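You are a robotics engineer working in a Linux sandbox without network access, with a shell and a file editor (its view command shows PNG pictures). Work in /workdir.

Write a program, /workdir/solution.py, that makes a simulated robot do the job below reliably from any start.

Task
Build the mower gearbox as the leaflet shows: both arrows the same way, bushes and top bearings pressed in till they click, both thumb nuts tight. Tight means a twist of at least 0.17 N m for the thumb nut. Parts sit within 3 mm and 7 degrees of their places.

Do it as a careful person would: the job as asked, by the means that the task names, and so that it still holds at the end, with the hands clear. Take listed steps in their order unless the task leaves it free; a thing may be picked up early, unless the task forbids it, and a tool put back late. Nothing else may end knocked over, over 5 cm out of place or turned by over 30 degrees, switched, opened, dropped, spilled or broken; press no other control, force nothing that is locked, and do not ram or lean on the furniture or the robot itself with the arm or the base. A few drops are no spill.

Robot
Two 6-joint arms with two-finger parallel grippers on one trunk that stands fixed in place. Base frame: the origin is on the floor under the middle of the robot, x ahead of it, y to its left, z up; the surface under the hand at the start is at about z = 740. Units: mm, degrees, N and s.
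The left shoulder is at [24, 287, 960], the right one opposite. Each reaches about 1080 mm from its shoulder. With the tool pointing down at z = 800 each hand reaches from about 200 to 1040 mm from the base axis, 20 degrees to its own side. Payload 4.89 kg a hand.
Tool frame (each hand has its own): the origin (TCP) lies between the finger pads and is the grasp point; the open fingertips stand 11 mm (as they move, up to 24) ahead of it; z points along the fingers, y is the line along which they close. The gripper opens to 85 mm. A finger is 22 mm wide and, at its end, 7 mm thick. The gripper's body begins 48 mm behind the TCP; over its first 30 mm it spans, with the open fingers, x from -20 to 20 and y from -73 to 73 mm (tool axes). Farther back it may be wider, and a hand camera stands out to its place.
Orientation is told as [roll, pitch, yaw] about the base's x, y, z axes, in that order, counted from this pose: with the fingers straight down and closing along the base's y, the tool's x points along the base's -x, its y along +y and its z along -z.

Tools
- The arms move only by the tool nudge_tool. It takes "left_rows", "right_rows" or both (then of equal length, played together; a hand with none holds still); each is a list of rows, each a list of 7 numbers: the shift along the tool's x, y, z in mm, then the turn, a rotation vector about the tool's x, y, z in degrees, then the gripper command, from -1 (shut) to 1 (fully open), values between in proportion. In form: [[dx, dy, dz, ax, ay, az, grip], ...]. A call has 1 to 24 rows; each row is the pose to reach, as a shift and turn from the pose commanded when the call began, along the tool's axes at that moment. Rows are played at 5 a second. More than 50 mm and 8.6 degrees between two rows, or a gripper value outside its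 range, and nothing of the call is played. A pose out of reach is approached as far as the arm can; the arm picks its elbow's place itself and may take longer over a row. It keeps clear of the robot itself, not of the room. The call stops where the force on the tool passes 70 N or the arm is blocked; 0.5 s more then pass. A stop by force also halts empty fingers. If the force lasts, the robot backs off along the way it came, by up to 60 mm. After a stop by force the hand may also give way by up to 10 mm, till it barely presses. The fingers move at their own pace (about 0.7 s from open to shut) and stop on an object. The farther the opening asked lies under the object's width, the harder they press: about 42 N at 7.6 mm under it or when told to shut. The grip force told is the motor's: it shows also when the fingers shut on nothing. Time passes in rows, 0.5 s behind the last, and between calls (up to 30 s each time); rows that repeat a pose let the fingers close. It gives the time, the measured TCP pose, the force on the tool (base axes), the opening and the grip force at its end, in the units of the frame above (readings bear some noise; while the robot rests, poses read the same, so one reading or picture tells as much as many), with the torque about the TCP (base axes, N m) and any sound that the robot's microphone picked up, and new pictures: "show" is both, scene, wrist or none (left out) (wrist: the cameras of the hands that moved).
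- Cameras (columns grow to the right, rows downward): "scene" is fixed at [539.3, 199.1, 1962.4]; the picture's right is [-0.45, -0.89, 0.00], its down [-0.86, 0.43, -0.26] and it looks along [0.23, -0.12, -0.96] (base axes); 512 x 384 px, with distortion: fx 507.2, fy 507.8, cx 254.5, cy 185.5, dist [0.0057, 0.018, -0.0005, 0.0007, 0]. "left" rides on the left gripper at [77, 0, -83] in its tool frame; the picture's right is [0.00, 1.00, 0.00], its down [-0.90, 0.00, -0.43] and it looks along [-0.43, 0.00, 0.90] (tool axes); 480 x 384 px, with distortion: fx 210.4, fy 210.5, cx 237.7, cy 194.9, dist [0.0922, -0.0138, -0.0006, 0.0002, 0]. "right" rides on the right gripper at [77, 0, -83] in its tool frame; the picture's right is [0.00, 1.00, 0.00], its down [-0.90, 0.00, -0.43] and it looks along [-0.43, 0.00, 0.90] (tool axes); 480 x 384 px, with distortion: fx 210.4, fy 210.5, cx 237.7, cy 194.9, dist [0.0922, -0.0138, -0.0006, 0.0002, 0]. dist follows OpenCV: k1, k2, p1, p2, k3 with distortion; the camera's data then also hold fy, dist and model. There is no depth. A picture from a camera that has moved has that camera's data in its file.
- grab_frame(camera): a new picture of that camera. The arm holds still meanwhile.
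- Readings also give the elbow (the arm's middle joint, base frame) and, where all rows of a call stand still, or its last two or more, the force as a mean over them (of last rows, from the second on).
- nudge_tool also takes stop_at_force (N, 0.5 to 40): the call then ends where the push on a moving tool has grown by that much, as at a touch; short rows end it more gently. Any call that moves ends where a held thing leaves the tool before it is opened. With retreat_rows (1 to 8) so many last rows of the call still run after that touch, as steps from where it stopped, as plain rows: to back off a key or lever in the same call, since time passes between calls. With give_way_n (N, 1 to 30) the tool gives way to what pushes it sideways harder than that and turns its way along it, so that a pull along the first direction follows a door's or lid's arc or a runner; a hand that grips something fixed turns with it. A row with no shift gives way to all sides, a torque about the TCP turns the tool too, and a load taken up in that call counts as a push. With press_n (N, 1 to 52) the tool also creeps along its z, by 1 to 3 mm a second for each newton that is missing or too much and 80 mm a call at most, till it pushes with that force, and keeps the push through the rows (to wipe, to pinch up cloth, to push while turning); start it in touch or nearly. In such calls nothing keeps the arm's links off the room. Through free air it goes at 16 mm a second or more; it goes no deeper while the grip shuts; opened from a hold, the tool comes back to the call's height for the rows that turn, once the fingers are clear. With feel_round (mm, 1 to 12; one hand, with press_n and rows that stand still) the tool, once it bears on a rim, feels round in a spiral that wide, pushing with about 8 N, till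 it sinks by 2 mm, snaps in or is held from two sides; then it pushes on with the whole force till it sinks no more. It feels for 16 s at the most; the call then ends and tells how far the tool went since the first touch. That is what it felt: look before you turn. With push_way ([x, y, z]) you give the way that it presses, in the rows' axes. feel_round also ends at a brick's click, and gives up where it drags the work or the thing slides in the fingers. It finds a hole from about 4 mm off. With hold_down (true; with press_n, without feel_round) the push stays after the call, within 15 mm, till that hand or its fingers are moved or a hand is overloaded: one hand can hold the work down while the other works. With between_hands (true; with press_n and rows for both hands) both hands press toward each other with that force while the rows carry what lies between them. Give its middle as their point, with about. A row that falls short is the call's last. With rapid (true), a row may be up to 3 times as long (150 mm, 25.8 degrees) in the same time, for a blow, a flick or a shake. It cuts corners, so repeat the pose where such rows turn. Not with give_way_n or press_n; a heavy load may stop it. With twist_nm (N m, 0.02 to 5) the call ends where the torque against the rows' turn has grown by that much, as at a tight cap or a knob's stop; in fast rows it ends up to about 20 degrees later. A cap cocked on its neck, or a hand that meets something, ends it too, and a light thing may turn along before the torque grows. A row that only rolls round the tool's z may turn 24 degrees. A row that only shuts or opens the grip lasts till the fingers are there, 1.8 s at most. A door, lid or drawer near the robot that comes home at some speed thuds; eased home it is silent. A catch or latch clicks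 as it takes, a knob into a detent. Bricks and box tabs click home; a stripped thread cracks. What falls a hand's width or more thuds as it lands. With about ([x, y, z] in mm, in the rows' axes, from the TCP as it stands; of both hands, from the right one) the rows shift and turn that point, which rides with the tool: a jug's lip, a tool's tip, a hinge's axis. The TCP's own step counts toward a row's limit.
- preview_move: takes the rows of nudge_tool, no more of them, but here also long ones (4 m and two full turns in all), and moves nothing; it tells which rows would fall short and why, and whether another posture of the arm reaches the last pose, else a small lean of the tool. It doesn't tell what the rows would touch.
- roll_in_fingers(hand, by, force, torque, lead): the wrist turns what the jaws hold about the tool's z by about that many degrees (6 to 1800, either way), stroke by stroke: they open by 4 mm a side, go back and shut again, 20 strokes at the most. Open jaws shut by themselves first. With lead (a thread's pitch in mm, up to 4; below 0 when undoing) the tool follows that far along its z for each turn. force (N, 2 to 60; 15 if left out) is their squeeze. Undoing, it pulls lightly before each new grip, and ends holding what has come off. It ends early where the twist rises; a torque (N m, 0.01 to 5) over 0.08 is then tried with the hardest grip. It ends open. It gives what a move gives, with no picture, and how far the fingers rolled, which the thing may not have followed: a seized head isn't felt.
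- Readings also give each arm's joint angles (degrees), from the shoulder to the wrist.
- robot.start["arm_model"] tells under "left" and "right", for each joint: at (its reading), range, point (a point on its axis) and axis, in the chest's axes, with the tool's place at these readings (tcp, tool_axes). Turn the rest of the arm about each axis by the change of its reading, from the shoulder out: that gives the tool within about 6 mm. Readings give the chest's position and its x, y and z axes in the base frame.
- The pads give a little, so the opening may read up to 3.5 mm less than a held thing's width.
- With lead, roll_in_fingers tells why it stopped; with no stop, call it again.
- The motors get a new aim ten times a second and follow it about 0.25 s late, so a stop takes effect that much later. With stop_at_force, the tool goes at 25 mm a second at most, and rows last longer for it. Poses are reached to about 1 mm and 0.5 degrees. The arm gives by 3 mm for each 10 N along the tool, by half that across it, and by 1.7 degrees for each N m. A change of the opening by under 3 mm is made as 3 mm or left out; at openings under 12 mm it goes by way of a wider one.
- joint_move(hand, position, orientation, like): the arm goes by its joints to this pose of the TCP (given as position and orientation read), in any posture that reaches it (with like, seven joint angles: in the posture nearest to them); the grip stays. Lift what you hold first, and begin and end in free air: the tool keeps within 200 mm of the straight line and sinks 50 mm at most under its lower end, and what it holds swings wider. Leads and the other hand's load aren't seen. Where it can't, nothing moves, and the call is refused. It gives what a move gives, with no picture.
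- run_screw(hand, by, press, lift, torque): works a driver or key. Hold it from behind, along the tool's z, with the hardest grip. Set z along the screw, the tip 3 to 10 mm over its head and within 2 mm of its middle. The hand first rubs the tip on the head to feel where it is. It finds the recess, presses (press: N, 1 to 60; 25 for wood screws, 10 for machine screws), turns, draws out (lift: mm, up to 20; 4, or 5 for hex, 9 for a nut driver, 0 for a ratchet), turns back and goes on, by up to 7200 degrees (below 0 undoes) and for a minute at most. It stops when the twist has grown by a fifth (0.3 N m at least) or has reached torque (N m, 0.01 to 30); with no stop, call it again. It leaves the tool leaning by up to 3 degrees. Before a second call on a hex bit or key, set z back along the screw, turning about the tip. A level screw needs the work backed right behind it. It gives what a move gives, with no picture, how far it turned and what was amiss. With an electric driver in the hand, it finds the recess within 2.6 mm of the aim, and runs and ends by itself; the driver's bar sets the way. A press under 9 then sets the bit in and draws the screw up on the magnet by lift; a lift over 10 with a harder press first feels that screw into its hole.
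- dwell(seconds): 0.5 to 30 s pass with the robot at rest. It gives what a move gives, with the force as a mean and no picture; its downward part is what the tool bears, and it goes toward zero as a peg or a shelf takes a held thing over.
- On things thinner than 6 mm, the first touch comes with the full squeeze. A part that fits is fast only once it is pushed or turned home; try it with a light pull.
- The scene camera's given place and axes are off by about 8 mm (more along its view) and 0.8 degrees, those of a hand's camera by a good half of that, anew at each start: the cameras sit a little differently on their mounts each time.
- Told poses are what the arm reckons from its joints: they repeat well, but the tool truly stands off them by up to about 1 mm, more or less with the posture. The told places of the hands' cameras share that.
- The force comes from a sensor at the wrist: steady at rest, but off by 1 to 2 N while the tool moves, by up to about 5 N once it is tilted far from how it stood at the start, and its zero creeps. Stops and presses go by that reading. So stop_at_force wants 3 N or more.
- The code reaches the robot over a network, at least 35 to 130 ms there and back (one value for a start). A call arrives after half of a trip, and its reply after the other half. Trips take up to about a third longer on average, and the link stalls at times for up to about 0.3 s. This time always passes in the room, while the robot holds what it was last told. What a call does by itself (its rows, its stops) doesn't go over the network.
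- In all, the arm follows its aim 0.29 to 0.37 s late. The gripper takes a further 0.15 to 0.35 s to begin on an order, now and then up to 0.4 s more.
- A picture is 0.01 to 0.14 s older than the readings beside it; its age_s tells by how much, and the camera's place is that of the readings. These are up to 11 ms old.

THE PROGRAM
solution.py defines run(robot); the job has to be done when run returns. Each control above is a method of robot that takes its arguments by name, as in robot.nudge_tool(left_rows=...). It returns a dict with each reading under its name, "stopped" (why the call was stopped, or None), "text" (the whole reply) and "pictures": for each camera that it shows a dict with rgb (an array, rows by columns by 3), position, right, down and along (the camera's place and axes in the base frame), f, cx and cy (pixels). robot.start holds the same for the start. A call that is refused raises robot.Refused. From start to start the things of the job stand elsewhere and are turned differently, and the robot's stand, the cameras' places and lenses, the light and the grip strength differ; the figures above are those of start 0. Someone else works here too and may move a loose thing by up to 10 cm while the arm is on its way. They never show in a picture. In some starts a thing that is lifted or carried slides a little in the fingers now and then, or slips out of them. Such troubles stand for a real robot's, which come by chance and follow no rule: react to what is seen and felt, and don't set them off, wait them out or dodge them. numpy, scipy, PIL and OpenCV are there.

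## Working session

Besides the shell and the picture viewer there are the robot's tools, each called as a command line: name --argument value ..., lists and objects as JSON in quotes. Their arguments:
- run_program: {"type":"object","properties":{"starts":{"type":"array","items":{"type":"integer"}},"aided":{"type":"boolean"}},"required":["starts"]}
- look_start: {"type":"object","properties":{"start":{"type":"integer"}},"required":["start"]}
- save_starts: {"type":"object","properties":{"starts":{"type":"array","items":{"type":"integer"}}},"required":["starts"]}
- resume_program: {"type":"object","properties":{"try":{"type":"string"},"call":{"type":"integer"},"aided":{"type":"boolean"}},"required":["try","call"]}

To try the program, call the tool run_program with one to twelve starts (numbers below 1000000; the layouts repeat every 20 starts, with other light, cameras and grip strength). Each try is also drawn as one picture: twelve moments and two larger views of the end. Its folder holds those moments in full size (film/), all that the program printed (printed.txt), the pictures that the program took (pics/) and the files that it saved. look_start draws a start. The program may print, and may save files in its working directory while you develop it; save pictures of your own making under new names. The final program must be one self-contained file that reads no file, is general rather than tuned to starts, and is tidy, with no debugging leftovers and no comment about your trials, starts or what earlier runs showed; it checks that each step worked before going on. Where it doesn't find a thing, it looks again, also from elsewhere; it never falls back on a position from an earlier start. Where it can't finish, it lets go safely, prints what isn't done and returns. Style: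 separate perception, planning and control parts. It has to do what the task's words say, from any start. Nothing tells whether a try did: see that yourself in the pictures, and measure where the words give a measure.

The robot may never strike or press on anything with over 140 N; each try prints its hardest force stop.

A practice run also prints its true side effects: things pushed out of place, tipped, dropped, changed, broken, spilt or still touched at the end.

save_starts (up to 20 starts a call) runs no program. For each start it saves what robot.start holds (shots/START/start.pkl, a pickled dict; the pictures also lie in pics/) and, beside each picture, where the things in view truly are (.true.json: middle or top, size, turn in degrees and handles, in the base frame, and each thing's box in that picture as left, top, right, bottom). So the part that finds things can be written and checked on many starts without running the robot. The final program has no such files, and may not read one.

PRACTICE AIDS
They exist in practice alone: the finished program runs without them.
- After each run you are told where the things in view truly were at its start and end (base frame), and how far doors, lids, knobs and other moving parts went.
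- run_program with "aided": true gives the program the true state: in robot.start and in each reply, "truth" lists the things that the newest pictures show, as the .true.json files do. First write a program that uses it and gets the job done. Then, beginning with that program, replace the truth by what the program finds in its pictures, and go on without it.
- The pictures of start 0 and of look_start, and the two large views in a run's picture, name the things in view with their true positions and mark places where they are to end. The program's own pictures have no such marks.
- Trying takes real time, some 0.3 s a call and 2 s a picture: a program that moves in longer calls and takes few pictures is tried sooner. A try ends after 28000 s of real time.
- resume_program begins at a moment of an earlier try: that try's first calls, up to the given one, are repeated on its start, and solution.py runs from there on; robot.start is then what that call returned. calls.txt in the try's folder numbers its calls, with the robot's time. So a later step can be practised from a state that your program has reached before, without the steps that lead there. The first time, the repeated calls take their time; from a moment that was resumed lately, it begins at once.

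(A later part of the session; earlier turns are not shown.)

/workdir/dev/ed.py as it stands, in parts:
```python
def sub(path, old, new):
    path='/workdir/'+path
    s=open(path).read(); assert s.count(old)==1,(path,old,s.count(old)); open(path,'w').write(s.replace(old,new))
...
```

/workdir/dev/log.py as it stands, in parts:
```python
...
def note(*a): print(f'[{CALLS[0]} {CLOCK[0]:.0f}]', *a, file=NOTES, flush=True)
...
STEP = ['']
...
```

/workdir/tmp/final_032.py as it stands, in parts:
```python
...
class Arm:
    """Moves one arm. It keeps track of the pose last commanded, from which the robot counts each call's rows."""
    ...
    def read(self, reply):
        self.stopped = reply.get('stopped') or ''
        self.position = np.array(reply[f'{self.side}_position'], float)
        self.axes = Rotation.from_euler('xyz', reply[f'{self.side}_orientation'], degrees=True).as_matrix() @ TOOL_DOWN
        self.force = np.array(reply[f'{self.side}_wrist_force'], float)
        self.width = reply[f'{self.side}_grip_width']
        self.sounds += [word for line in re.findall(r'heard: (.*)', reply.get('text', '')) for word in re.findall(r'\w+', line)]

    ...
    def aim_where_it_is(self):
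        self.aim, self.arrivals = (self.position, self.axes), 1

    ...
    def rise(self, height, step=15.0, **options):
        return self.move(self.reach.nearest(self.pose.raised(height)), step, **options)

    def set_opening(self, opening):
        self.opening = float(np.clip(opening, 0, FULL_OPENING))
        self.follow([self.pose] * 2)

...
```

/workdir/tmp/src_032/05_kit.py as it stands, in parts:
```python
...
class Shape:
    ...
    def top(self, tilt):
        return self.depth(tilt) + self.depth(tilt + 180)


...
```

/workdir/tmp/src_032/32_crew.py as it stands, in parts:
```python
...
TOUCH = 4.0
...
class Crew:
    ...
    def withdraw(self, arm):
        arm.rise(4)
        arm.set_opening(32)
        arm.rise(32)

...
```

```bash
cd /workdir; ls src dev; cat src/32_crew.py; cat src/30_arm.py
```

```text
dev:
b.sh
ba1.py
ba2.py
c1.py
c2.py
c3.py
d0.py
d1.py
d2.py
d3.py
d4.py
d5.py
d6.py
d7.py
d8.py
d9.py
drop.py
e1.py
ed.py
f1.py
f2.py
f3.py
f4.py
f5.py
f6.py
h1.py
log.py
m1.py
m2.py
mlib.py
mock.py
n.sh
near.py
p1.py
p2.py
p3.py
p4.py
p5.py
p6.py
per.py
reach.py
rec.py
s1.py
s2.py
slip.py
t1.py
t2.py
t3.py
v.py
vw.py
wy.py
x1.py
x2.py
x3.py
xlib.py

src:
00_head.py
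05_kit.py
10_view.py
12_base.py
14_parts.py
16_strays.py
20_reach.py
22_scene.py
24_plans.py
30_arm.py
32_crew.py
38_scout.py
40_job.py
# ----------------------------------------------------------------------------------------------
# Control: handling things
# ----------------------------------------------------------------------------------------------

TOUCH = 4.0
PRESS_OPENING = 13.5
NUT_TORQUE = 0.26


def descent(start, end, careful, fast=4.5):
    """Falling heights from start to end, close together round the careful ones."""
    heights = [max(start, end + 0.1)]
    while heights[-1] > end:
        ahead = min((heights[-1] - height for height in careful if heights[-1] > height - 3), default=99)
        heights.append(max(heights[-1] - np.clip(ahead - 2, 1.0, fast), end))
    return heights[1:]


class Crew:
    """Both arms among the things on the bench. One works while the other stands aside."""

    def __init__(self, robot, scene):
        self.scene, self.sounds = scene, []
        self.arms = [Arm(robot, side, self.sounds) for side in ('left', 'right')]

    def heard(self, sound):
        """Whether the microphone has picked up this sound since it was last asked for."""
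        count = len(self.sounds)
        self.sounds[:] = [each for each in self.sounds if each != sound]
        return len(self.sounds) < count

    def travel(self, arm, goal, opening=None):
        opening = arm.opening if opening is None or arm.hold else opening
        for _ in range(3):
            plan, load = (plan_carry, arm.hold) if arm.hold else (plan_route, [arm.opening, opening])
            legs = plan(arm.reach, arm.pose, goal, load, self.scene.obstacles())
            if legs is None:
                raise Setback(f'the {arm.side} arm finds no clear way')
            up, across, down = (leg + leg[-1:] for leg in legs)
            if opening != arm.opening:
                if not arm.follow(up, rapid=True):
                    continue
                arm.opening, up = opening, []
            arrived = arm.follow(up + across + down, rapid=True)
            self.check_hold(arm)
            if arrived:
                return
        raise Setback(f'the {arm.side} arm is held up on its way')

    def park(self, arm):
        if not arm.parked:
            self.travel(arm, Pose(np.array([560.0, 520.0 * arm.outward, 1000.0])))
            arm.parked = True

    def go(self, arm, goal, opening=None):
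        for other in self.arms:
            if other is not arm:
                self.park(other)
        self.travel(arm, goal, opening)

    def look_from(self, arm, pose, opening=None):
        self.go(arm, pose, opening)
        return arm.look()

    def check_hold(self, arm):
        hold = arm.hold
        if hold and 'left the tool' in arm.stopped:
            arm.follow([arm.pose] * 4)
        if hold and abs(arm.width - hold.width) > 3.5:
            self.scene.lose(hold.kind, arm.held_foot, arm.pose.yaw)
            self.let_go(arm, hold.opening, 20)
            raise Setback(f'the {hold.kind.name} has slipped out of the fingers')

    def close_on(self, arm, hold, foot, yaw):
        """Comes down round a thing and shuts the fingers on it. For a very low grip, the fingertips first feel for the floor."""
        pose = hold.pose(foot, yaw)
        self.go(arm, pose.raised(hold.hover), hold.opening)
        if abs(arm.width - hold.opening) > 3:
            arm.set_opening(hold.opening)
        growth = (fingertip_lead(hold.width) - fingertip_lead(hold.opening)) * heading(hold.tilt)[0]
        floor = -hold.tips - growth
        end, careful = (floor - 2.5, [floor]) if hold.tips < 2.5 else (0.0, [])
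        if not arm.follow([pose.raised(height) for height in descent(hold.hover, end, careful, 3.5)], stop_at_force=4.5):
            if arm.position[2] - pose.position[2] > max(careful, default=0.0) + 2.8:
                tips = [arm.position + arm.axes @ [0, side * (arm.width / 2 + 4), fingertip_lead(arm.width)] for side in (-1, 1)]
                self.scene.felt[:] = tips
                arm.move(pose.raised(hold.hover), 15)
                raise Setback('the fingers met something on their way down')
            arm.move(pose.at_height(arm.position[2] + growth + 0.7))
        arm.set_opening(0)
        if not -hold.slack < arm.width - hold.width < 2.5:
            self.let_go(arm, hold.opening, hold.hover)
            raise Setback(f'the fingers did not find the {hold.kind.name}')

    def pick(self, arm, hold, foot, yaw):
        self.close_on(arm, hold, foot, yaw)
        middle = arm.axes.T @ (foot + hold.kind.depth(hold.lean) * UP - arm.position)
        arm.hold = replace(hold, width=arm.width, middle=middle * [1, 0, 1])

    def lift(self, arm):
        hold, start = arm.hold, arm.pose
        lifted = arm.rise(34, 6, stop_at_force=20)
        self.check_hold(arm)
        if not lifted and arm.position[2] < start.position[2] + 25:
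            arm.move(start, 4, stop_at_force=TOUCH)
            self.scene.lose(hold.kind, arm.held_foot, arm.pose.yaw)
            self.let_go(arm, hold.opening, hold.hover)
            raise Setback(f'the {hold.kind.name} is caught on something')

    def let_go(self, arm, opening, rise):
        arm.hold = None
        arm.set_opening(opening)
        arm.rise(rise)

    def lower(self, arm, place, yaw, end, careful):
        """Lowers the load over a place till it touches or its foot is at the height end. Gives the height reached."""
        start = arm.held_foot[2] - place[2]
        poses = [arm.hold.pose(place + height * UP, yaw) for height in descent(start, end, careful)]
        if not arm.follow(poses, stop_at_force=TOUCH + (arm.hold.kind is COVER)):
            self.check_hold(arm)
            arm.move(arm.hold.pose(np.r_[place[:2], arm.held_foot[2] + 0.3], yaw))
        self.check_hold(arm)
        return arm.held_foot[2] - place[2]

    def set_down(self, arm, spot, yaw):
        hold = arm.hold
        self.go(arm, hold.pose(spot + 34 * UP, yaw))
        landing = max(-hold.tips, 0)
        height = self.lower(arm, spot, yaw, landing - 3.5, [landing])
        if height > landing + 6 + 6 * len(self.scene.felt):
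            self.scene.felt.append(spot + height * UP)
            arm.rise(20)
            raise Setback(f'something is in the way where the {hold.kind.name} was to stand')
        self.let_go(arm, hold.opening, hold.hover)

    def coax(self, arm):
        """Pushes lightly on a part that sticks in a mouth. If it bears on the rim instead, it feels its way in."""
        start = arm.position[2]
        arm.follow([arm.pose] * 8, press_n=8, push_way=[float(value) for value in -arm.axes[2]])
        self.check_hold(arm)
        if arm.position[2] > start - 3:
            arm.follow([arm.pose] * 2, press_n=8, feel_round=4, push_way=[float(value) for value in -arm.axes[2]])
            self.check_hold(arm)

    def insert(self, arm, seat, base, yaw):
        """Lowers the part in the hand into its seat. Tells whether it was felt to arrive, rather than just to be well in."""
        hold, place = arm.hold, base.point(seat.along)
        rest = THREAD_START if seat.kind is NUT else seat.height + 1.5 * seat.snaps
        gates = seat.entries + (seat.teeth,) * bool(seat.teeth)
        over = hold.pose(place + (gates[0] + 10) * UP, yaw)
        self.go(arm, over)
        free, turned, easings, coaxings = arm.force, yaw, 3, 2
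        swings = [8, -8, 16, -16, 4, -4, 12, -12]
        while (height := self.lower(arm, place, turned, rest - 4.5, (*gates, rest, rest - 2))) > rest + 2.3:
            push = (arm.force - free) * [1, 1, 0]
            if np.linalg.norm(push) > 1.6 and easings:
                place, easings = place + 0.2 * push, easings - 1
            elif height < gates[-1] - 5:
                return False
            elif height < seat.teeth + 4 and swings:
                arm.move(hold.pose(place + (height + 1.5) * UP, turned))
                turned = yaw + swings.pop(0)
                arm.move(hold.pose(place + (height + 1.5) * UP, turned))
            elif coaxings and height > seat.teeth + 4:
                self.coax(arm)
                place, coaxings = np.r_[arm.held_foot[:2], place[2]], coaxings - 1
            else:
                break
        if height > rest + 2.3 or (height < rest - 3.8 and arm.force[2] < free[2] + 2):
            arm.move(arm.pose.at_height(over.position[2]), 5)
            self.check_hold(arm)
            if seat.kind is NUT and height < rest:
                arm.hold = replace(hold, lean=180.0)
                raise Setback('the thumb nut does not catch the thread this way up')
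            raise Setback(f'the {seat.kind.name} does not go into its place')
        return True

    def bear_on(self, arm, top, yaw):
        """Sets the nearly shut fingers on a part's top, a shaft between them. Gives how far over top they touch."""
        def tips_at(height):
            return Pose(top + (height + fingertip_lead(PRESS_OPENING)) * UP, yaw)

        self.go(arm, tips_at(36), 32)
        if arm.move(tips_at(14), 6, stop_at_force=TOUCH):
            arm.set_opening(PRESS_OPENING)
            arm.follow([tips_at(height) for height in descent(14, -3.5, [1], 2.5)], stop_at_force=TOUCH)
        return arm.tips_z - top[2]

    def gauge(self, arm, seat, base, yaw):
        """Shuts the fingers just over a seat and then in it. Tells for both whether they found the part's width."""
        foot, found = base.point(seat.along, 0, seat.height), []
        holds = [upright_hold(seat.kind, 0, height) for height in (seat.kind.height + 2, seat.kind.grip_height)]
        over = holds[0].pose(base.point(seat.along, 0, seat.entries[0] + 8), yaw)
        self.go(arm, over, holds[0].opening)
        for hold in holds:
            if arm.move(hold.pose(foot, yaw), 3.5, stop_at_force=TOUCH):
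                arm.set_opening(0)
            found.append(abs(arm.width - hold.width) < 2.5)
            arm.set_opening(hold.opening)
        arm.move(over, 10)
        return found

    def press(self, arm, forces):
        """Pushes down harder step by step till something snaps in. Tells whether it did."""
        for force in forces:
            arm.follow([arm.pose] * 6, press_n=force)
            if self.heard('snap'):
                return True
        return False

    def withdraw(self, arm):
        arm.rise(4)
        arm.set_opening(32)
        arm.rise(32)

    def screw_down(self, arm):
        """Turns the nut between the fingers down its stud. Tells whether it got tight."""
        arm.hold = None
        for _ in range(5):
            arm.call('roll_in_fingers', hand=arm.side, by=1800, force=15, torque=NUT_TORQUE, lead=THREAD_PITCH)
            arm.aim_where_it_is()
            arm.opening = arm.width
            if 'twist' in arm.stopped or arm.tips_z < BENCH_Z + NUT_SEATS[0].height + 1:
                break
        return 'rose to the torque' in arm.stopped

    def stroke(self, arm, start, shift):
        """Draws the shut fingers along from a pose, or from where they touch over it. Gives the shift that was made."""
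        self.go(arm, start.raised(STROKE_HOVER), 0)
        arm.move(start, 3.5, stop_at_force=TOUCH)
        arm.move(arm.pose.moved(shift), 5, stop_at_force=6)
        shift = (arm.position - start.position) * [1, 1, 0]
        arm.rise(STROKE_HOVER)
        return shift

    def slide(self, frame, grasp, shift):
        """Draws the base or the cover over the bench. Gives the frame where it should be then."""
        arm, hold = grasp.arm, grasp.hold
        self.close_on(arm, hold, frame.point(grasp.along), grasp.yaw)
        start = arm.pose
        arm.follow(line(start, start.moved(shift), 5), stop_at_force=18)
        shift = (arm.position - start.position) * [1, 1, 0]
        self.let_go(arm, hold.opening, 30)
        return frame.moved(shift)


# ----------------------------------------------------------------------------------------------
# Control: one arm
# ----------------------------------------------------------------------------------------------

class Setback(Exception):
    """A step went wrong in a way that another attempt may mend."""


class Unfinished(Exception):
    """The job cannot go on."""


class Arm:
    """Moves one arm. It keeps track of the pose last commanded, from which the robot counts each call's rows."""

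    def __init__(self, robot, side, sounds):
        self.robot, self.side, self.sounds = robot, side, sounds
        self.outward = 1 if side == 'left' else -1
        self.reach = Reach(robot.start['arm_model'][side], np.array(robot.start['chest position']))
        self.camera = Camera()
        self.opening, self.hold, self.parked = FULL_OPENING, None, False
        self.read(robot.start)
        self.aim_where_it_is()

    def read(self, reply):
        self.stopped = reply.get('stopped') or ''
        self.position = np.array(reply[f'{self.side}_position'], float)
        self.axes = Rotation.from_euler('xyz', reply[f'{self.side}_orientation'], degrees=True).as_matrix() @ TOOL_DOWN
        self.force = np.array(reply[f'{self.side}_wrist_force'], float)
        self.width = reply[f'{self.side}_grip_width']
        self.sounds += [word for line in re.findall(r'heard: (.*)', reply.get('text', '')) for word in re.findall(r'\w+', line)]

    def call(self, control, **arguments):
        self.parked = False
        try:
            self.read(getattr(self.robot, control)(**arguments))
        except self.robot.Refused as refusal:
            raise Setback(f'the robot refused a move: {refusal}') from None

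    def aim_where_it_is(self):
        self.aim, self.arrivals = (self.position, self.axes), 1

    def refine_aim(self, pose):
        """Averages out what is left of the doubt about the commanded pose since the last stop."""
        self.arrivals = min(self.arrivals + 1, 8)
        turn = Rotation.from_matrix(self.axes @ pose.axes.T).as_rotvec() / self.arrivals
        self.aim = pose.position + (self.position - pose.position) / self.arrivals, Rotation.from_rotvec(turn).as_matrix() @ pose.axes

    @property
    def pose(self):
        place, axes = self.aim
        yaw = np.degrees(np.arctan2(-axes[0, 1], axes[1, 1]))
        return self.reach.unwound(Pose(place, yaw, np.degrees(np.arctan2(axes[:, 2] @ heading(yaw), -axes[2, 2]))))

    @property
    def held_foot(self):
        return self.position + self.axes @ self.hold.middle - self.hold.kind.depth(self.hold.lean) * UP

    @property
    def tips_z(self):
        return self.position[2] - fingertip_lead(self.width)

    def row(self, pose):
        place, axes = self.aim
        turn = Rotation.from_matrix(axes.T @ pose.axes).as_rotvec(degrees=True)
        return [float(value) for value in (*axes.T @ (pose.position - place), *turn, 2 * self.opening / FULL_OPENING - 1)]

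    def follow(self, poses, **options):
        """Plays the poses as rows and tells whether the last was reached."""
        for first in range(0, len(poses), 24):
            chunk = poses[first:first + 24]
            self.call('nudge_tool', **{f'{self.side}_rows': [self.row(pose) for pose in chunk]}, **options)
            halted = self.stopped and 'hold nothing' not in self.stopped
            if halted or 'press_n' in options or np.linalg.norm(self.position - chunk[-1].position) > 4:
                self.aim_where_it_is()
                return False
            self.refine_aim(chunk[-1])
        return True

    def move(self, goal, step=25.0, **options):
        """Goes straight to a pose. A push that ends on the way counts as a lost load, so the move is taken up again."""
        for _ in range(3):
            arrived = self.follow(line(self.pose, self.reach.unwound(goal), step), **options)
            if arrived or 'left the tool' not in self.stopped:
                break
        return arrived

    def rise(self, height, step=15.0, **options):
        return self.move(self.reach.nearest(self.pose.raised(height)), step, **options)

    def set_opening(self, opening):
        self.opening = float(np.clip(opening, 0, FULL_OPENING))
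        self.follow([self.pose] * 2)

    def look(self):
        picture = self.robot.grab_frame(camera=self.side)['pictures'][self.side]
        return View(picture, self.camera, self.position, self.axes, self.width)
```

```bash
cd /workdir; cat src/40_job.py; cat dev/b.sh; cat dev/log.py
```

```text
# ----------------------------------------------------------------------------------------------
# The job
# ----------------------------------------------------------------------------------------------

MISREADINGS = (ValueError, IndexError, cv2.error)    # what a fit can end in when a picture shows too little


class Job:
    """The leaflet's steps, each tried again where it goes wrong."""

    def __init__(self, robot):
        self.scene = Scene()
        self.crew = Crew(robot, self.scene)
        self.arms = self.crew.arms
        self.scout = Scout(self.crew)
        self.unproven = set()        # seats whose part was not felt to arrive
        self.second_looks = set()    # seats that have failed a check once
        self.rejected = set()        # seats whose part has to come out again
        self.cover_home, self.pops_mended = None, 0

    def steps(self):
        def building_in(seats):
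            return [(seat.kind.name, partial(self.build_in, seat)) for seat in seats]

        return ([('stock-taking', self.scout.take_stock), ('base', self.place_base)]
                + building_in(BUSH_SEATS + DOWEL_SEATS + SHAFT_SEATS + GEAR_SEATS) + [('cover', self.mount_cover)]
                + building_in(NUT_SEATS + BEARING_SEATS + [PULLEY_SEAT])
                + [('check of the bearings', partial(self.reseat, BEARING_SEATS[1:] + [PULLEY_SEAT]))])

    def attempt(self, name, step):
        self.scene.felt.clear()
        self.scout.reference = None
        for _ in range(16):
            try:
                self.free_hands()
                self.scout.settle_doubts()
                return step()
            except (Setback, *MISREADINGS) as setback:
                print(f'{name}: {setback}')
        raise Unfinished('it went wrong too often')

    def free_hands(self):
        for arm in self.arms:
            if arm.hold and arm.hold.kind is COVER:
                cover, yaw = self.cover_home
                self.crew.set_down(arm, cover.point(BODY_MIDDLE), yaw)
                self.scene.cover = cover
            elif arm.hold:
                self.set_aside(arm, doubt=arm.hold.kind in RINGS)

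    def set_aside(self, arm, banned=None, doubt=False):
        """Sets the part in the hand on a free spot. With doubt, or if it is laid down, it is looked at again before it is used."""
        hold = arm.hold
        takers = self.arms if banned else builders(self.arms, self.scene.base, 20) or self.arms
        place = plan_set_down(arm, self.scene, takers, banned) or plan_set_down(arm, self.scene, self.arms)
        if place is None:
            raise Unfinished(f'there is no room to set the {hold.kind.name} down')
        self.crew.set_down(arm, *place)
        self.scene.loose.append(Part(hold.kind, *place, hold.lean))
        if doubt or hold.lean:
            self.scene.doubted.append(self.scene.loose[-1])

    def take(self, part, grasp):
        scene = self.scene
        if scene.misses(part) % 3 == 2:
            self.draw_out(part)
        if grasp.look and (foot := scene.pin_through(part)) is not None:
            part.foot = foot
        elif grasp.look:
            self.scout.confirm_part(part, grasp)
            if room_to_descend(grasp.arm.reach, grasp.hold, part.foot, grasp.yaw, scene.obstacles(part)) < 2:
                raise Setback(f'something stands in the way of the {part.kind.name}')
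        try:
            self.crew.pick(grasp.arm, grasp.hold, part.foot, grasp.yaw)
        except Setback:
            scene.disprove(part)
            raise
        scene.loose.remove(part)
        scene.disproved.clear()
        scene.felt.clear()
        self.crew.lift(grasp.arm)

    def shift(self, part, banned=None):
        """Moves a part to a free place in good reach, and turns it towards upright if it has fallen over."""
        grasp = plan_shift(self.arms, part, self.scene.obstacles(part))
        if grasp is None:
            return self.make_room(part)
        self.take(part, grasp)
        grasp.arm.hold = grasp.arm.hold.turned(grasp.turn)
        self.set_aside(grasp.arm, banned)

    def make_room(self, part):
        """Moves away a neighbour that keeps the fingers from a part, or else draws the part out."""
        scene = self.scene
        if scene.felt:
            return scene.felt.clear()
        near = [other for other in scene.loose if other is not part and apart(other.foot, part.foot) < 130 and not other.tilt]
        if near and plan_shift(self.arms, part, scene.obstacles(part, *near)):
            for other in sorted(near, key=lambda other: apart(other.foot, part.foot)):
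                if grasp := plan_shift(self.arms, other, scene.obstacles(other)):
                    self.take(other, grasp)
                    return self.set_aside(grasp.arm, lambda spots, _: np.linalg.norm(spots - part.foot, axis=1) < 150)
        self.draw_out(part)

    def draw_out(self, part):
        self.scene.felt.clear()
        self.scene.disprove(part)
        if stroke := plan_stroke(self.arms, part, self.scene.obstacles(part)):
            part.foot = part.foot + self.crew.stroke(*stroke)
        raise Setback(f'the {part.kind.name} could not be taken where it lay')

    def choose(self, seat):
        """A part for this seat and a grasp with which it can be put in. Parts are first moved or stood up where that is needed."""
        kind, scene = seat.kind, self.scene
        holds = [upright_hold(kind, tilt) for tilt in TILTS if kind in SHAFTS or abs(tilt) <= STEEPEST_MOUNT * (kind is not NUT)]
        for _ in range(6):
            if not any(part.kind is kind for part in scene.loose):
                scene.lose(kind, scene.base.place)
            self.scout.settle_doubts()
            parts = sorted((part for part in scene.loose if part.kind is kind), key=lambda part: not scene.astray(part))
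            grasps = {part: plan_grasp(self.arms, part, holds, scene.obstacles(part),
                                       lambda arm, hold: plan_mount(arm.reach, scene, seat, hold, part))
                      for part in parts if not scene.astray(parts[0])}
            if grasp := cheapest(grasps.values()):
                return next(part for part in parts if grasps[part] is grasp), grasp
            self.shift(parts[0])
        raise Setback(f'the {kind.name} is not yet ready to be taken')

    def build_in(self, seat):
        if seat not in self.scene.filled and not self.adopt(seat):
            self.mount(seat)
        if seat.snaps:
            self.press_home(seat)
        elif seat.kind is NUT:
            self.check_nut(seat)
        elif seat in self.unproven:
            self.check_seated(seat)

    def adopt(self, seat):
        """Counts a part that has dropped at its seat as built in, till a check by touch tells otherwise. Tells whether there is one."""
        scene, part = self.scene, self.scene.dropped_at(seat)
        on_thread = part and seat.kind is NUT and part.foot[2] > BENCH_Z + seat.height + 3
        if not part or (seat in self.rejected and not on_thread):
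            return False
        scene.loose.remove(part)
        scene.doubted[:] = [thing for thing in scene.doubted if thing is not part]
        scene.filled.append(seat)
        self.unproven.add(seat)
        self.second_looks.add(seat)
        return True

    def mount(self, seat):
        part, grasp = self.choose(seat)
        arm, hold = grasp.arm, grasp.hold
        yaw, look = plan_mount(arm.reach, self.scene, seat, hold, part)
        self.scout.take_reference(arm, yaw)
        base = self.scout.measure(BASE, arm, look, hold.opening)
        self.take(part, grasp)
        self.crew.heard('snap')
        self.rejected.discard(seat)
        try:
            proven = self.crew.insert(arm, seat, base, yaw)
        except Setback:
            self.adopt(seat)
            raise
        self.scene.filled.append(seat)
        if seat.kind is NUT:
            proven = self.crew.screw_down(arm)
        self.unproven = self.unproven - {seat} if proven else self.unproven | {seat}
        self.crew.let_go(arm, hold.opening, hold.hover)

    def take_back(self, seat, reason, stuck_at=None):
        """Gives a part up as built in, so that it is put in anew. It is looked for, unless the height where it has stuck is known."""
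        scene = self.scene
        scene.filled.remove(seat)
        self.second_looks.discard(seat)
        self.rejected.add(seat)
        if stuck_at:
            scene.loose.append(Part(seat.kind, scene.base.point(seat.along, 0, stuck_at)))
        else:
            scene.lose(seat.kind, scene.in_seat(seat).foot)
        raise Setback(f'the {seat.kind.name} {reason}')

    def arm_for(self, seat):
        """An arm that reaches a seat upright and has measured the gearbox, and its tool's yaw."""
        plan = plan_press(sorted(self.arms, key=lambda arm: arm.parked), self.scene, seat)
        if plan is None:
            self.place_base()
            raise Setback(f'the {seat.kind.name} is out of reach')
        arm, yaw, look = plan
        if arm is not self.scout.measured_by:
            self.scout.measure(BASE, arm, look, 32)
        return arm, yaw

    def bear_on(self, seat):
        """Sets the fingers on a part that is built in. Gives the arm, and how far the part stands over its place."""
        arm, yaw = self.arm_for(seat)
        return arm, self.crew.bear_on(arm, self.scene.base.point(seat.along, 0, seat.height + seat.kind.height), yaw)

    def press_home(self, seat):
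        arm, proud = self.bear_on(seat)
        snapped = -2 < proud < 7 and (self.crew.heard('snap') or self.crew.press(arm, (22, 32, 42, 50)))
        self.crew.withdraw(arm)
        if not snapped:
            self.doubt_seat(seat, 'did not click')

    def check_seated(self, seat):
        arm, yaw = self.arm_for(seat)
        proud, present = self.crew.gauge(arm, seat, self.scene.base, yaw)
        if proud and seat.teeth:
            self.take_back(seat, 'rests on the teeth of its neighbour', seat.teeth)
        if proud or not present:
            self.doubt_seat(seat, 'is not down in its place')

    def doubt_seat(self, seat, reason):
        """Has the gearbox measured again; if that has been done for this part already, the part is taken out."""
        if seat in self.second_looks:
            self.take_back(seat, reason)
        self.second_looks.add(seat)
        self.scout.measured_by = None
        raise Setback(f'the {seat.kind.name} {reason}')

    def check_nut(self, seat):
        """Feels whether a thumb nut is down on the cover, and turns it on if it is not or did not get tight."""
        arm, proud = self.bear_on(seat)
        self.crew.withdraw(arm)
        if proud < -2:
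            self.doubt_seat(seat, 'is not on its stud')
        if proud > 2 or seat in self.unproven:
            hold = upright_hold(NUT, 0)
            try:
                self.crew.close_on(arm, hold, self.scene.in_seat(seat).foot + proud * UP, arm.pose.yaw)
            except Setback:
                self.doubt_seat(seat, 'is not on its stud')
            self.unproven = self.unproven - {seat} if self.crew.screw_down(arm) else self.unproven | {seat}
            self.crew.let_go(arm, hold.opening, hold.hover)
            if seat in self.unproven:
                self.doubt_seat(seat, 'does not get tight')
            raise Setback('a thumb nut needed more turns')

    def reseat(self, seats):
        """If a bush or a bearing was heard to pop loose, presses on the topmost part of each shaft."""
        pops = self.crew.sounds.count('pop')
        for seat in seats if self.popped() else ():
            arm, proud = self.bear_on(seat)
            if -2 < proud < 5:
                self.crew.press(arm, (22, 32, 42))
            self.crew.withdraw(arm)
        self.pops_mended = pops
        if self.popped():
            raise Setback('something has popped loose again')

    def popped(self):
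        return self.crew.sounds.count('pop') > self.pops_mended

    def bring_nearer(self, body, half, alongs, suits):
        """Slides the base or the cover to a place that suits, or clears the way for that."""
        scene, frame = self.scene, getattr(self.scene, body.name)
        rings = [part for part in scene.loose if part.kind in RINGS]
        studs = [frame.world(STUD_POINTS)] * (body is BASE)
        for shift, blocking in plan_slides(frame, half, suits, scene.obstacles(body, *rings), rings)[:40]:
            others = scene.obstacles(body, *blocking)

            def usable(arm, hold, foot, yaw):
                return all(room_to_descend(arm.reach, hold, foot + share * shift, yaw, others) >= 5 for share in np.linspace(1, 0.1, 10))

            if grasp := plan_body_grasp(self.arms, body, frame, alongs, 40, np.concatenate([others] + studs), usable):
                break
        else:
            return
        for part in blocking:
            self.scout.settle_doubts()
            self.shift(part, lambda spots, radius: swept_gap(spots, frame, half, shift) < radius + 26)
        if not blocking:
            measured = self.scout.measure(body, grasp.arm, grasp.look, grasp.hold.opening)
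            if apart(measured.place, frame.place) < 6:
                grasp.yaw += measured.yaw - frame.yaw
                setattr(scene, body.name, self.crew.slide(measured, grasp, shift))
                self.scout.measure(body, grasp.arm, grasp.look.moved(shift))

    def place_base(self):
        """Brings the base where both arms can work on it upright, or else one of them."""
        for wanted, _ in itertools.product((2, 1), range(6)):
            if len(builders(self.arms, self.scene.base, 22)) >= wanted:
                return
            self.bring_nearer(BASE, BASE_HALF, BODY_MIDDLE + np.arange(-54, 55, 18), lambda base: len(builders(self.arms, base, 30)) >= wanted)
        raise Unfinished('the base cannot be brought within reach')

    def mount_cover(self):
        scene, crew = self.scene, self.crew

        def reaches_seat(arm, hold, cover, yaw):
            pose = hold.pose(scene.base.point(BODY_MIDDLE, 0, DECK_TOP), yaw + scene.base.yaw - cover.yaw)
            return arm.reach.holds(pose) and arm.reach.holds(pose.raised(96))

        def suits(cover):
            hold = upright_hold(COVER, 0)
            return any(arm.reach.holds(hold.pose(cover.point(BODY_MIDDLE, 0, 34), yaw), 30) and reaches_seat(arm, hold, cover, yaw)
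                       for arm in self.arms for yaw in (cover.yaw, cover.yaw + 180))

        self.reseat(GEAR_SEATS[1:])
        if not scene.cover:
            self.scout.search_body(COVER)
        for _ in range(5):
            grasp = plan_body_grasp(self.arms, COVER, scene.cover, [BODY_MIDDLE], 16, scene.obstacles(COVER),
                                    lambda arm, hold, _, yaw: reaches_seat(arm, hold, scene.cover, yaw))
            if grasp:
                break
            self.bring_nearer(COVER, COVER_HALF, BODY_MIDDLE + np.arange(-72, 73, 18), suits)
        else:
            raise Unfinished('the cover cannot be brought within reach')
        arm, hold, turn = grasp.arm, grasp.hold, grasp.yaw - scene.cover.yaw
        look = plan_look(arm.reach, scene.base.point(BODY_MIDDLE, 0, DECK_TOP), scene.base.yaw + turn, hold.tilt,
                         (215, 240, 270), hold.opening, scene.obstacles(), slants=(0, 8, 16, 24))
        on_base = apart(scene.cover.place, scene.base.place) < 6
        base = scene.base if on_base or not look else self.scout.measure(BASE, arm, look[1], hold.opening)
        cover = self.scout.measure(COVER, arm, grasp.look, hold.opening)
        crew.pick(arm, hold, cover.point(BODY_MIDDLE), cover.yaw + turn)
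        scene.cover, self.cover_home = None, (cover, cover.yaw + turn)
        crew.lift(arm)
        if not crew.insert(arm, COVER_SEAT, base, base.yaw + turn) or self.popped():
            arm.rise(96, 6)
            raise Setback('the cover does not go right down, or a bush has popped loose under it')
        scene.covered = True
        crew.let_go(arm, hold.opening, 30)

    def finish(self):
        """Sets down whatever is still held and takes the hands clear."""
        for action in [self.free_hands] * 2 + [partial(self.crew.park, arm) for arm in self.arms]:
            try:
                action()
            except (Setback, Unfinished) as trouble:
                print(f'clearing up: {trouble}')


def run(robot):
    job = Job(robot)
    steps = job.steps()
    try:
        while steps:
            job.attempt(*steps[0])
            del steps[0]
        print('The gearbox is built.')
    except Exception as reason:
        print(f'Stopped: {reason}. Not done: {", ".join(name for name, _ in steps)}.')
    job.finish()
#!/bin/bash
# b.sh [dev file or ''] [python line] : solution = src + dev/log.py + file + line
cd /workdir; cat src/*.py dev/log.py $1 > solution.py; echo "$2" >> solution.py; python3 -m py_compile solution.py


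import pickle, time, traceback
np.set_printoptions(suppress=True, precision=2, linewidth=200, legacy='1.25')
LOG, NOTES, CLOCK, CALLS, TAG, TRUTH = [], open('notes.txt', 'w'), [0.0], [0], [None], [None]
def note(*a): print(f'[{CALLS[0]} {CLOCK[0]:.0f}]', *a, file=NOTES, flush=True)
_print = print
def print(*a, **k):
    _print(*a, **k)
    if 'file' not in k: note('PRINT', *a)
def show(p): return p and f'{p.kind.name} {p.foot.round(1)} yaw {p.yaw:.0f} tilt {p.tilt:.0f}'
def _logged(self):
    r = self.robot.grab_frame(camera=self.side); CALLS[0] += 1; TRUTH[0] = r.get('truth')
    v = View(r['pictures'][self.side], self.camera, self.position, self.axes, self.width)
    LOG.append(dict(call=CALLS[0], side=self.side, pic={**r['pictures'][self.side], 'rgb': cv2.imencode('.png', np.asarray(r['pictures'][self.side]['rgb']))[1]}, truth=r.get('truth'), position=self.position, axes=self.axes, width=self.width, error=self.camera.error, wood=self.camera.wood,
                    hold=self.hold and (self.hold.kind.name, self.hold.middle, self.hold.tilt), step=STEP[0], tag=TAG[0]))
    if self.hold and r.get('truth'):
        t = [t for t in r['truth'] if self.hold.kind.name in t['name']]
        if t:
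            t = min(t, key=lambda t: np.linalg.norm(np.array(t['centre']) - self.held_foot))
            off = (np.array(t['centre']) - self.held_foot - self.hold.kind.height / 2 * UP) @ attitude(self.pose.yaw)
            if np.linalg.norm(off) < 20: note('   truth in hand', t['name'], off, 'tilt', t['tilt'], 'SLID' * bool(np.linalg.norm(off) > 2.2 or t['tilt'] > 2))
    return v
Arm.look = _logged
STEP = ['']
_call = Arm.call
def _called(self, control, **kw):
    f = getattr(self.robot, control)
    class R:
        Refused = self.robot.Refused
    def g(**kw):
        r = f(**kw); CALLS[0] += 1; CLOCK[0] = r['clock']; self.reply = r
        heard = re.findall(r'heard: (.*)', r['text'])
        if heard or (r['stopped'] and 'as was asked' not in r['stopped']) or 'feel_round' in kw or control != 'nudge_tool':
            note('   !!', self.side, control, r[self.side + '_position'], r[self.side + '_wrist_force'], r[self.side + '_grip_width'], heard, (r['stopped'] or '').replace('; the commanded pose is now the measured one', '')[:130], re.findall(r'fingers rolled.*', r['text']))
        return r
    real, self.robot = self.robot, R
    setattr(R, control, g)
    try: _call(self, control, **kw)
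    finally: self.robot = real
Arm.call = _called
def traced(owner, name, tell):
    f = owner[name] if isinstance(owner, dict) else getattr(owner, name)
    def g(*a, **k):
        r = f(*a, **k)
        try: note(*tell(r, *a, **k))
        except Exception as e: note('trace fail', name, e)
        return r
    if isinstance(owner, dict): owner[name] = g
    else: setattr(owner, name, g)
def truth_near(kind, p):
    t = [t for t in TRUTH[0] or [] if kind.name in t['name']]
    t = t and min(t, key=lambda t: apart(t['centre'], p))
    return t and (t['centre'], t['tilt'])
traced(globals(), 'locate_part', lambda r, v, kind, guess, *a: ('  locate', kind.name, r, 'moved', r is not None and r - guess))
traced(globals(), 'find_strays', lambda r, v, kind, last, g: ('  strays', kind.name, len(v), 'last', last, [(show(s.part), round(s.agreement, 2), round(s.score, 2)) for s in r[:3]]))
traced(globals(), 'examine', lambda r, v, guess, g: ('  examined', len(v), show(r.part), round(r.agreement, 2), round(r.score, 2), 'truth', truth_near(guess.kind, guess.foot)))
traced(globals(), 'track_rack', lambda r, v, rack: ('  rack', r, rack))
_lb = locate_body
def locate_body(views, o, guess, spread=4.0, swing=2.0, heights=(0.0,)):
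    r = _lb(views, o, guess, spread, swing, heights)
    if len(heights) == 1 and STEP[0] != 'stock-taking': note('  body', r[0].place, round(r[0].yaw, 2), 'moved', r[0].place - guess.place, round(r[0].yaw - guess.yaw, 2), round(r[1].share, 2), r[1].count)
    return r
traced(globals(), 'calibrate', lambda r, views, g: ('calibrated', r, views[0].camera.error))
traced(Crew, 'pick', lambda r, c, arm, hold, foot, yaw: ('  picked', arm.side, hold.kind.name, 'yaw', round(yaw), 'tilt', hold.tilt, 'lean', round(hold.lean), 'w', arm.width, arm.force, 'tips', round(arm.hold.tips, 1)))
traced(Crew, 'lower', lambda r, c, arm, place, yaw, end, *a: ('  lowered', round(r, 1), 'end', round(end, 1), 'yaw', round(yaw), 'F', arm.force, 'w', arm.width))
traced(Crew, 'bear_on', lambda r, c, arm, *a: ('  bears', round(r, 2), 'F', arm.force, 'w', arm.width))
traced(Crew, 'gauge', lambda r, c, arm, seat, *a: ('  gauged', seat.kind.name, r))
traced(globals(), 'find_bench_ends', lambda r, v: ('  bench ends', r))
traced(Job, 'adopt', lambda r, j, seat: ('  adopt', seat.kind.name, r))
traced(Crew, 'press', lambda r, c, arm, *a: ('  pressed', r, round(arm.tips_z - BENCH_Z, 2), 'F', arm.force, 'w', arm.width))
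traced(Crew, 'slide', lambda r, c, frame, grasp, shift: ('  slid', grasp.arm.side, shift, 'along', grasp.along, 'tilt', grasp.hold.tilt, r))
traced(Crew, 'stroke', lambda r, c, arm, start, shift: ('  stroked', arm.side, 'from', start.position, round(start.yaw), start.tilt, 'wanted', shift, 'made', r))
traced(Crew, 'set_down', lambda r, c, arm, spot, yaw: ('  set down', spot, round(yaw), round(arm.pose.tilt)))
traced(Scout, 'add_missing', lambda r, s, views: ('  noted', len(views), 'missing', [k.name for k in s.scene.missing()], 'cover', s.scene.cover, 'rack', s.scene.rack, 'leaflet', s.scene.leaflet, [(p.kind.name, p.foot[:2].round().tolist()) for p in s.scene.loose]))
def save_state(self, name=None):
    sc = self.scene; fr = lambda f: f and (f.place, f.yaw)
    state = dict(scene=dict(base=fr(sc.base), cover=fr(sc.cover), rack=fr(sc.rack), leaflet=sc.leaflet, covered=sc.covered),
                 loose=[(p.kind.name, p.foot, p.yaw, p.tilt) for p in sc.loose], filled=len(sc.filled), step=STEP[0], call=CALLS[0],
                 arms=[(a.camera.error, a.camera.wood, a.opening, a.parked) for a in self.arms])
    STATES.append(state)
STATES = []
_attempt = Job.attempt
def _attempted(self, name, step):
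    STEP[0] = name; note('STEP', name, 'cpu', round(time.process_time())); JOB[0] = self
    save_state(self)
    if STOP_AT and name == STOP_AT: raise Unfinished('dev stop')
    return _attempt(self, name, step)
Job.attempt = _attempted
_sp = Scout.search_part
def _searched(self, part):
    save_state(JOB[0]); STATES[-1]['search'] = (part.kind.name, part.foot, self.scene.loose.index(part))
    return _sp(self, part)
Scout.search_part = _searched
JOB = [None]
STOP_AT = None
MAIN = [run]
def run(robot):
    try: MAIN[0](robot)
    except Exception: print(traceback.format_exc()[-900:])
    finally:
        print('clock', CLOCK[0], 'cpu', round(time.process_time()))
        pickle.dump(LOG, open('log.pkl', 'wb')); pickle.dump(STATES, open('states.pkl', 'wb'))
_exc_print = print
def print(*a, **k):
    import sys
    e = sys.exc_info()[1]
    if 'file' not in k and e is not None and not isinstance(e, (Setback, Unfinished)): _exc_print('BUG', traceback.format_exc()[-1200:])
    _exc_print(*a, **k)
_ref = Scout.take_reference
def _reffed(self, arm, yaw):
    _ref(self, arm, yaw); REF[0] = CALLS[0]
Scout.take_reference = _reffed
REF = [None]
_chg = Scout.change
def _changed(self):
    r = _chg(self)
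    if r: STATES[-1]['change'] = (REF[0], CALLS[0])
    return r
Scout.change = _changed
```

```bash
cd /workdir; python3 - <<'E'
exec(open('/workdir/dev/ed.py').read())
sub(R, '''    def withdraw(self, arm):
        arm.rise(4)
        arm.set_opening(32)
''' if False else '', '') if False else None
import re
p='src/32_crew.py'
s=open(p).read()
old='''    def withdraw(self, arm):
        arm.rise(4)
        arm.set_opening(32)
'''
new='''    def withdraw(self, arm):
        """Takes the fingers off a part's top. They open only once the push, which outlasts a press, has been taken back."""
        for _ in range(3):
            arm.rise(4 + GIVE * max(arm.force[2], 0), 6)
            arm.aim_where_it_is()
            if arm.force[2] < TOUCH:
                break
        arm.set_opening(32)
'''
assert old in s
s=s.replace(old,new).replace('''TOUCH = 4.0
''','''TOUCH = 4.0
GIVE = 0.55    # mm by which the commanded pose lies deeper for each newton of push
''')
open(p,'w').write(s)
E
grep -n "GIVE" src/*.py
cat >> dev/wd.py <<'E'
_rise = Arm.rise
def _rose(self, h, *a, **k):
    z = self.position[2]; f = self.force[2]
    r = _rise(self, h, *a, **k)
    if not self.hold and STEP[0] in ('bush', 'bearing', 'top bearing', 'thumb nut') : note('     rise', round(h, 1), 'went', round(self.position[2] - z, 1), 'F', f, '->', self.force[2], 'aim off', (self.aim[0] - self.position))
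    return r
Arm.rise = _rose
E
grep -n "Kind(" src/05_kit.py
dev/b.sh dev/wd.py ''; diff <(cat src/*.py) tmp/final_032.py
```

```text
src/32_crew.py:6:GIVE = 0.55    # mm by which the commanded pose lies deeper for each newton of push
src/32_crew.py:215:            arm.rise(4 + GIVE * max(arm.force[2], 0), 6)
40:class Kind(Shape):
63:BUSH = Kind('bush', ((0, 10, 7.5), (10, 18, 11)), 10.5, 3, 'bronze', (6.7, 10.6), (5.4, 1.2), (0, 70, 90, 180),
65:DOWEL = Kind('dowel', ((0, 22, 6),), 13, 2, 'steel', (3.9, 5.4), (3.9, 0), (0, 90), ((21.1, 5.9), (0.7, 5.9)))
66:SPACER = Kind('spacer', ((0, 12, 9),), 4, 1, 'steel', (5.0, 9.0), (5.2, 0.5), (0, 90), ((12, 8.95), (0.8, 8.95)))
67:LARGE_GEAR = Kind('large gear', ((0, 9.7, 30), (9.7, 23, 11.1)), 13, 1, 'steel', (5.8, 10.2), (5.3, 0.5), (0, 90, 145, 180),
69:DOUBLE_GEAR = Kind('double gear', ((0, 12, 17), (12, 21.6, 30), (21.6, 32, 11.1)), 23.5, 1, 'brass', (5.5, 10.1), (5.35, 0.5),
71:SMALL_GEAR = Kind('small gear', ((0, 10, 17), (10, 20, 11.1)), 11.5, 1, 'steel', (5.5, 10.5), (5.4, 0.4), (0, 90, 120, 180),
73:NUT = Kind('thumb nut', ((0, 14, 11.9),), 4, 2, 'brass', (5.3, 11.1), (4.4, 1.0), (0, 90), ((13.2, 11.9), (0.7, 11.9)))
74:BEARING = Kind('top bearing', ((0, 8, 9), (8, 16, 12.4)), 8.5, 3, 'steel', (5.6, 9.1), (5.5, 0), (0, 66, 90, 180),
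76:PULLEY = Kind('pulley', ((0, 14, 25), (14, 23, 11)), 15.5, 1, 'steel', (5.2, 11.0), (5.2, 0), (0, 90, 147, 180),
78:SHORT_SHAFT = Kind('short shaft', ((0, 74, 5),), 56, 2, 'steel', (3.3, 4.9), (), (0, 58, 68, 90), ((74, 3.9), (1.1, 5)))
79:LONG_SHAFT = Kind('long shaft', ((0, 94, 5),), 76, 1, 'steel', (3.3, 4.9), (), (0, 58, 72, 90), ((94, 3.9), (1.1, 5)))
1922d1921
< GIVE = 0.55    # mm by which the commanded pose lies deeper for each newton of push
2129,2134c2128
<         """Takes the fingers off a part's top. They open only once the push, which outlasts a press, has been taken back."""
<         for _ in range(3):
<             arm.rise(4 + GIVE * max(arm.force[2], 0), 6)
<             arm.aim_where_it_is()
<             if arm.force[2] < TOUCH:
<                 break
---
>         arm.rise(4)
```

run_program --starts '[106,110]'

```text
start 106: the program ran to its end; ended at 1459 s after 637 calls; force stops 0; side effects: none; picture: runs/049_start106/film.png
truly, at the start (base frame, mm): gearbox base middle [838.0, -52.0, 783.0], turned -79.0 degrees; long shaft middle [955.0, 204.0, 793.0], turned -118.0 degrees; short shaft middle [936.0, 169.0, 783.0], turned -118.0 degrees; short shaft middle [918.0, 133.0, 783.0], turned -118.0 degrees; gear spacer middle [866.0, 319.0, 746.0], turned -118.0 degrees; large gear middle [722.0, 378.0, 752.0], turned -86.0 degrees; double gear middle [888.0, 400.0, 756.0], turned -97.0 degrees; small gear middle [639.0, 282.0, 750.0], turned 118.0 degrees; gearbox cover middle [933.0, -335.0, 768.0], turned 115.0 degrees; hollow dowel middle [806.0, 219.0, 751.0], turned -22.0 degrees; hollow dowel middle [976.0, -45.0, 751.0], turned 76.0 degrees; belt pulley middle [692.0, -54.0, 751.0], turned 64.0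 degrees; bronze bush middle [733.0, 223.0, 749.0], turned -163.0 degrees; bronze bush middle [983.0, -112.0, 749.0], turned 142.0 degrees; bronze bush middle [621.0, 86.0, 749.0], turned 105.0 degrees; top bearing middle [696.0, -168.0, 748.0], turned -24.0 degrees
truly, at the end (base frame, mm): gearbox base middle [749.0, -26.0, 783.0], turned -79.0 degrees; long shaft middle [738.0, 23.0, 794.0], turned 50.0 degrees; gear spacer middle [739.0, 23.0, 772.0], turned 56.0 degrees; large gear middle [756.0, -62.0, 778.0], turned -77.0 degrees; double gear middle [747.0, -19.0, 782.0], turned -82.0 degrees; small gear middle [738.0, 23.0, 788.0], turned -128.0 degrees; gearbox cover middle [749.0, -25.0, 786.0], turned -78.0 degrees; hollow dowel middle [730.0, 65.0, 758.0], turned 76.0 degrees; belt pulley middle [738.0, 23.0, 835.0], turned 6.0 degrees; bronze bush middle [748.0, -20.0, 757.0], turned -161.0 degrees; bronze bush middle [739.0, 22.0, 757.0], turned 103.0 degrees; top bearing middle [756.0, -61.0, 815.0], turned 174.0 degrees; top bearing middle [747.0, -19.0, 815.0], turned -151.0 degrees; thumb nut middle [767.0, -116.0, 821.0], turned 112.0 degrees; thumb nut middle [731.0, 64.0, 821.0], turned -141.0 degrees
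dowel: something stands in the way of the dowel
dowel: the fingers did not find the dowel
small gear: the small gear has slipped out of the fingers
The gearbox is built.
clock 1459.0 cpu 70

start 110: the program ran to its end; ended at 1629 s after 709 calls; force stops 0; side effects: none; picture: runs/049_start110/film.png
truly, at the start (base frame, mm): gearbox base middle [832.0, 83.0, 783.0], turned -87.0 degrees; long shaft middle [902.0, 388.0, 793.0], turned -91.0 degrees; short shaft middle [901.0, 348.0, 783.0], turned -91.0 degrees; short shaft middle [900.0, 308.0, 783.0], turned -91.0 degrees; gear spacer middle [612.0, 300.0, 746.0], turned -76.0 degrees; large gear middle [958.0, 191.0, 752.0], turned 13.0 degrees; double gear middle [719.0, 453.0, 756.0], turned 115.0 degrees; small gear middle [726.0, 564.0, 750.0], turned -42.0 degrees; gearbox cover middle [948.0, -2.0, 768.0], turned 92.0 degrees; hollow dowel middle [858.0, 481.0, 751.0], turned -83.0 degrees; hollow dowel middle [714.0, 73.0, 751.0], turned 18.0 degrees; belt pulley middle [664.0, -239.0, 751.0], turned -113.0 degrees; bronze bush middle [652.0, 263.0, 749.0], turned 130.0 degrees; bronze bush middle [646.0, 149.0, 749.0], turned -34.0 degrees; bronze bush middle [718.0, 33.0, 749.0], turned -178.0 degrees; top bearing middle [655.0, -158.0, 748.0], turned -174.0 degrees
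truly, at the end (base frame, mm): gearbox base middle [751.0, 49.0, 783.0], turned -87.0 degrees; gearbox cover middle [750.0, 48.0, 786.0], turned -87.0 degrees; belt pulley middle [748.0, 98.0, 835.0], turned 66.0 degrees; top bearing middle [747.0, 97.0, 815.0], turned -6.0 degrees; top bearing middle [750.0, 54.0, 815.0], turned 155.0 degrees; top bearing middle [752.0, 11.0, 815.0], turned -116.0 degrees; thumb nut middle [746.0, 141.0, 821.0], turned 43.0 degrees; thumb nut middle [756.0, -43.0, 821.0], turned 9.0 degrees
dowel: the dowel has slipped out of the fingers
dowel: the dowel is not where it was
top bearing: the fingers did not find the top bearing
The gearbox is built.
clock 1629.3 cpu 92
```

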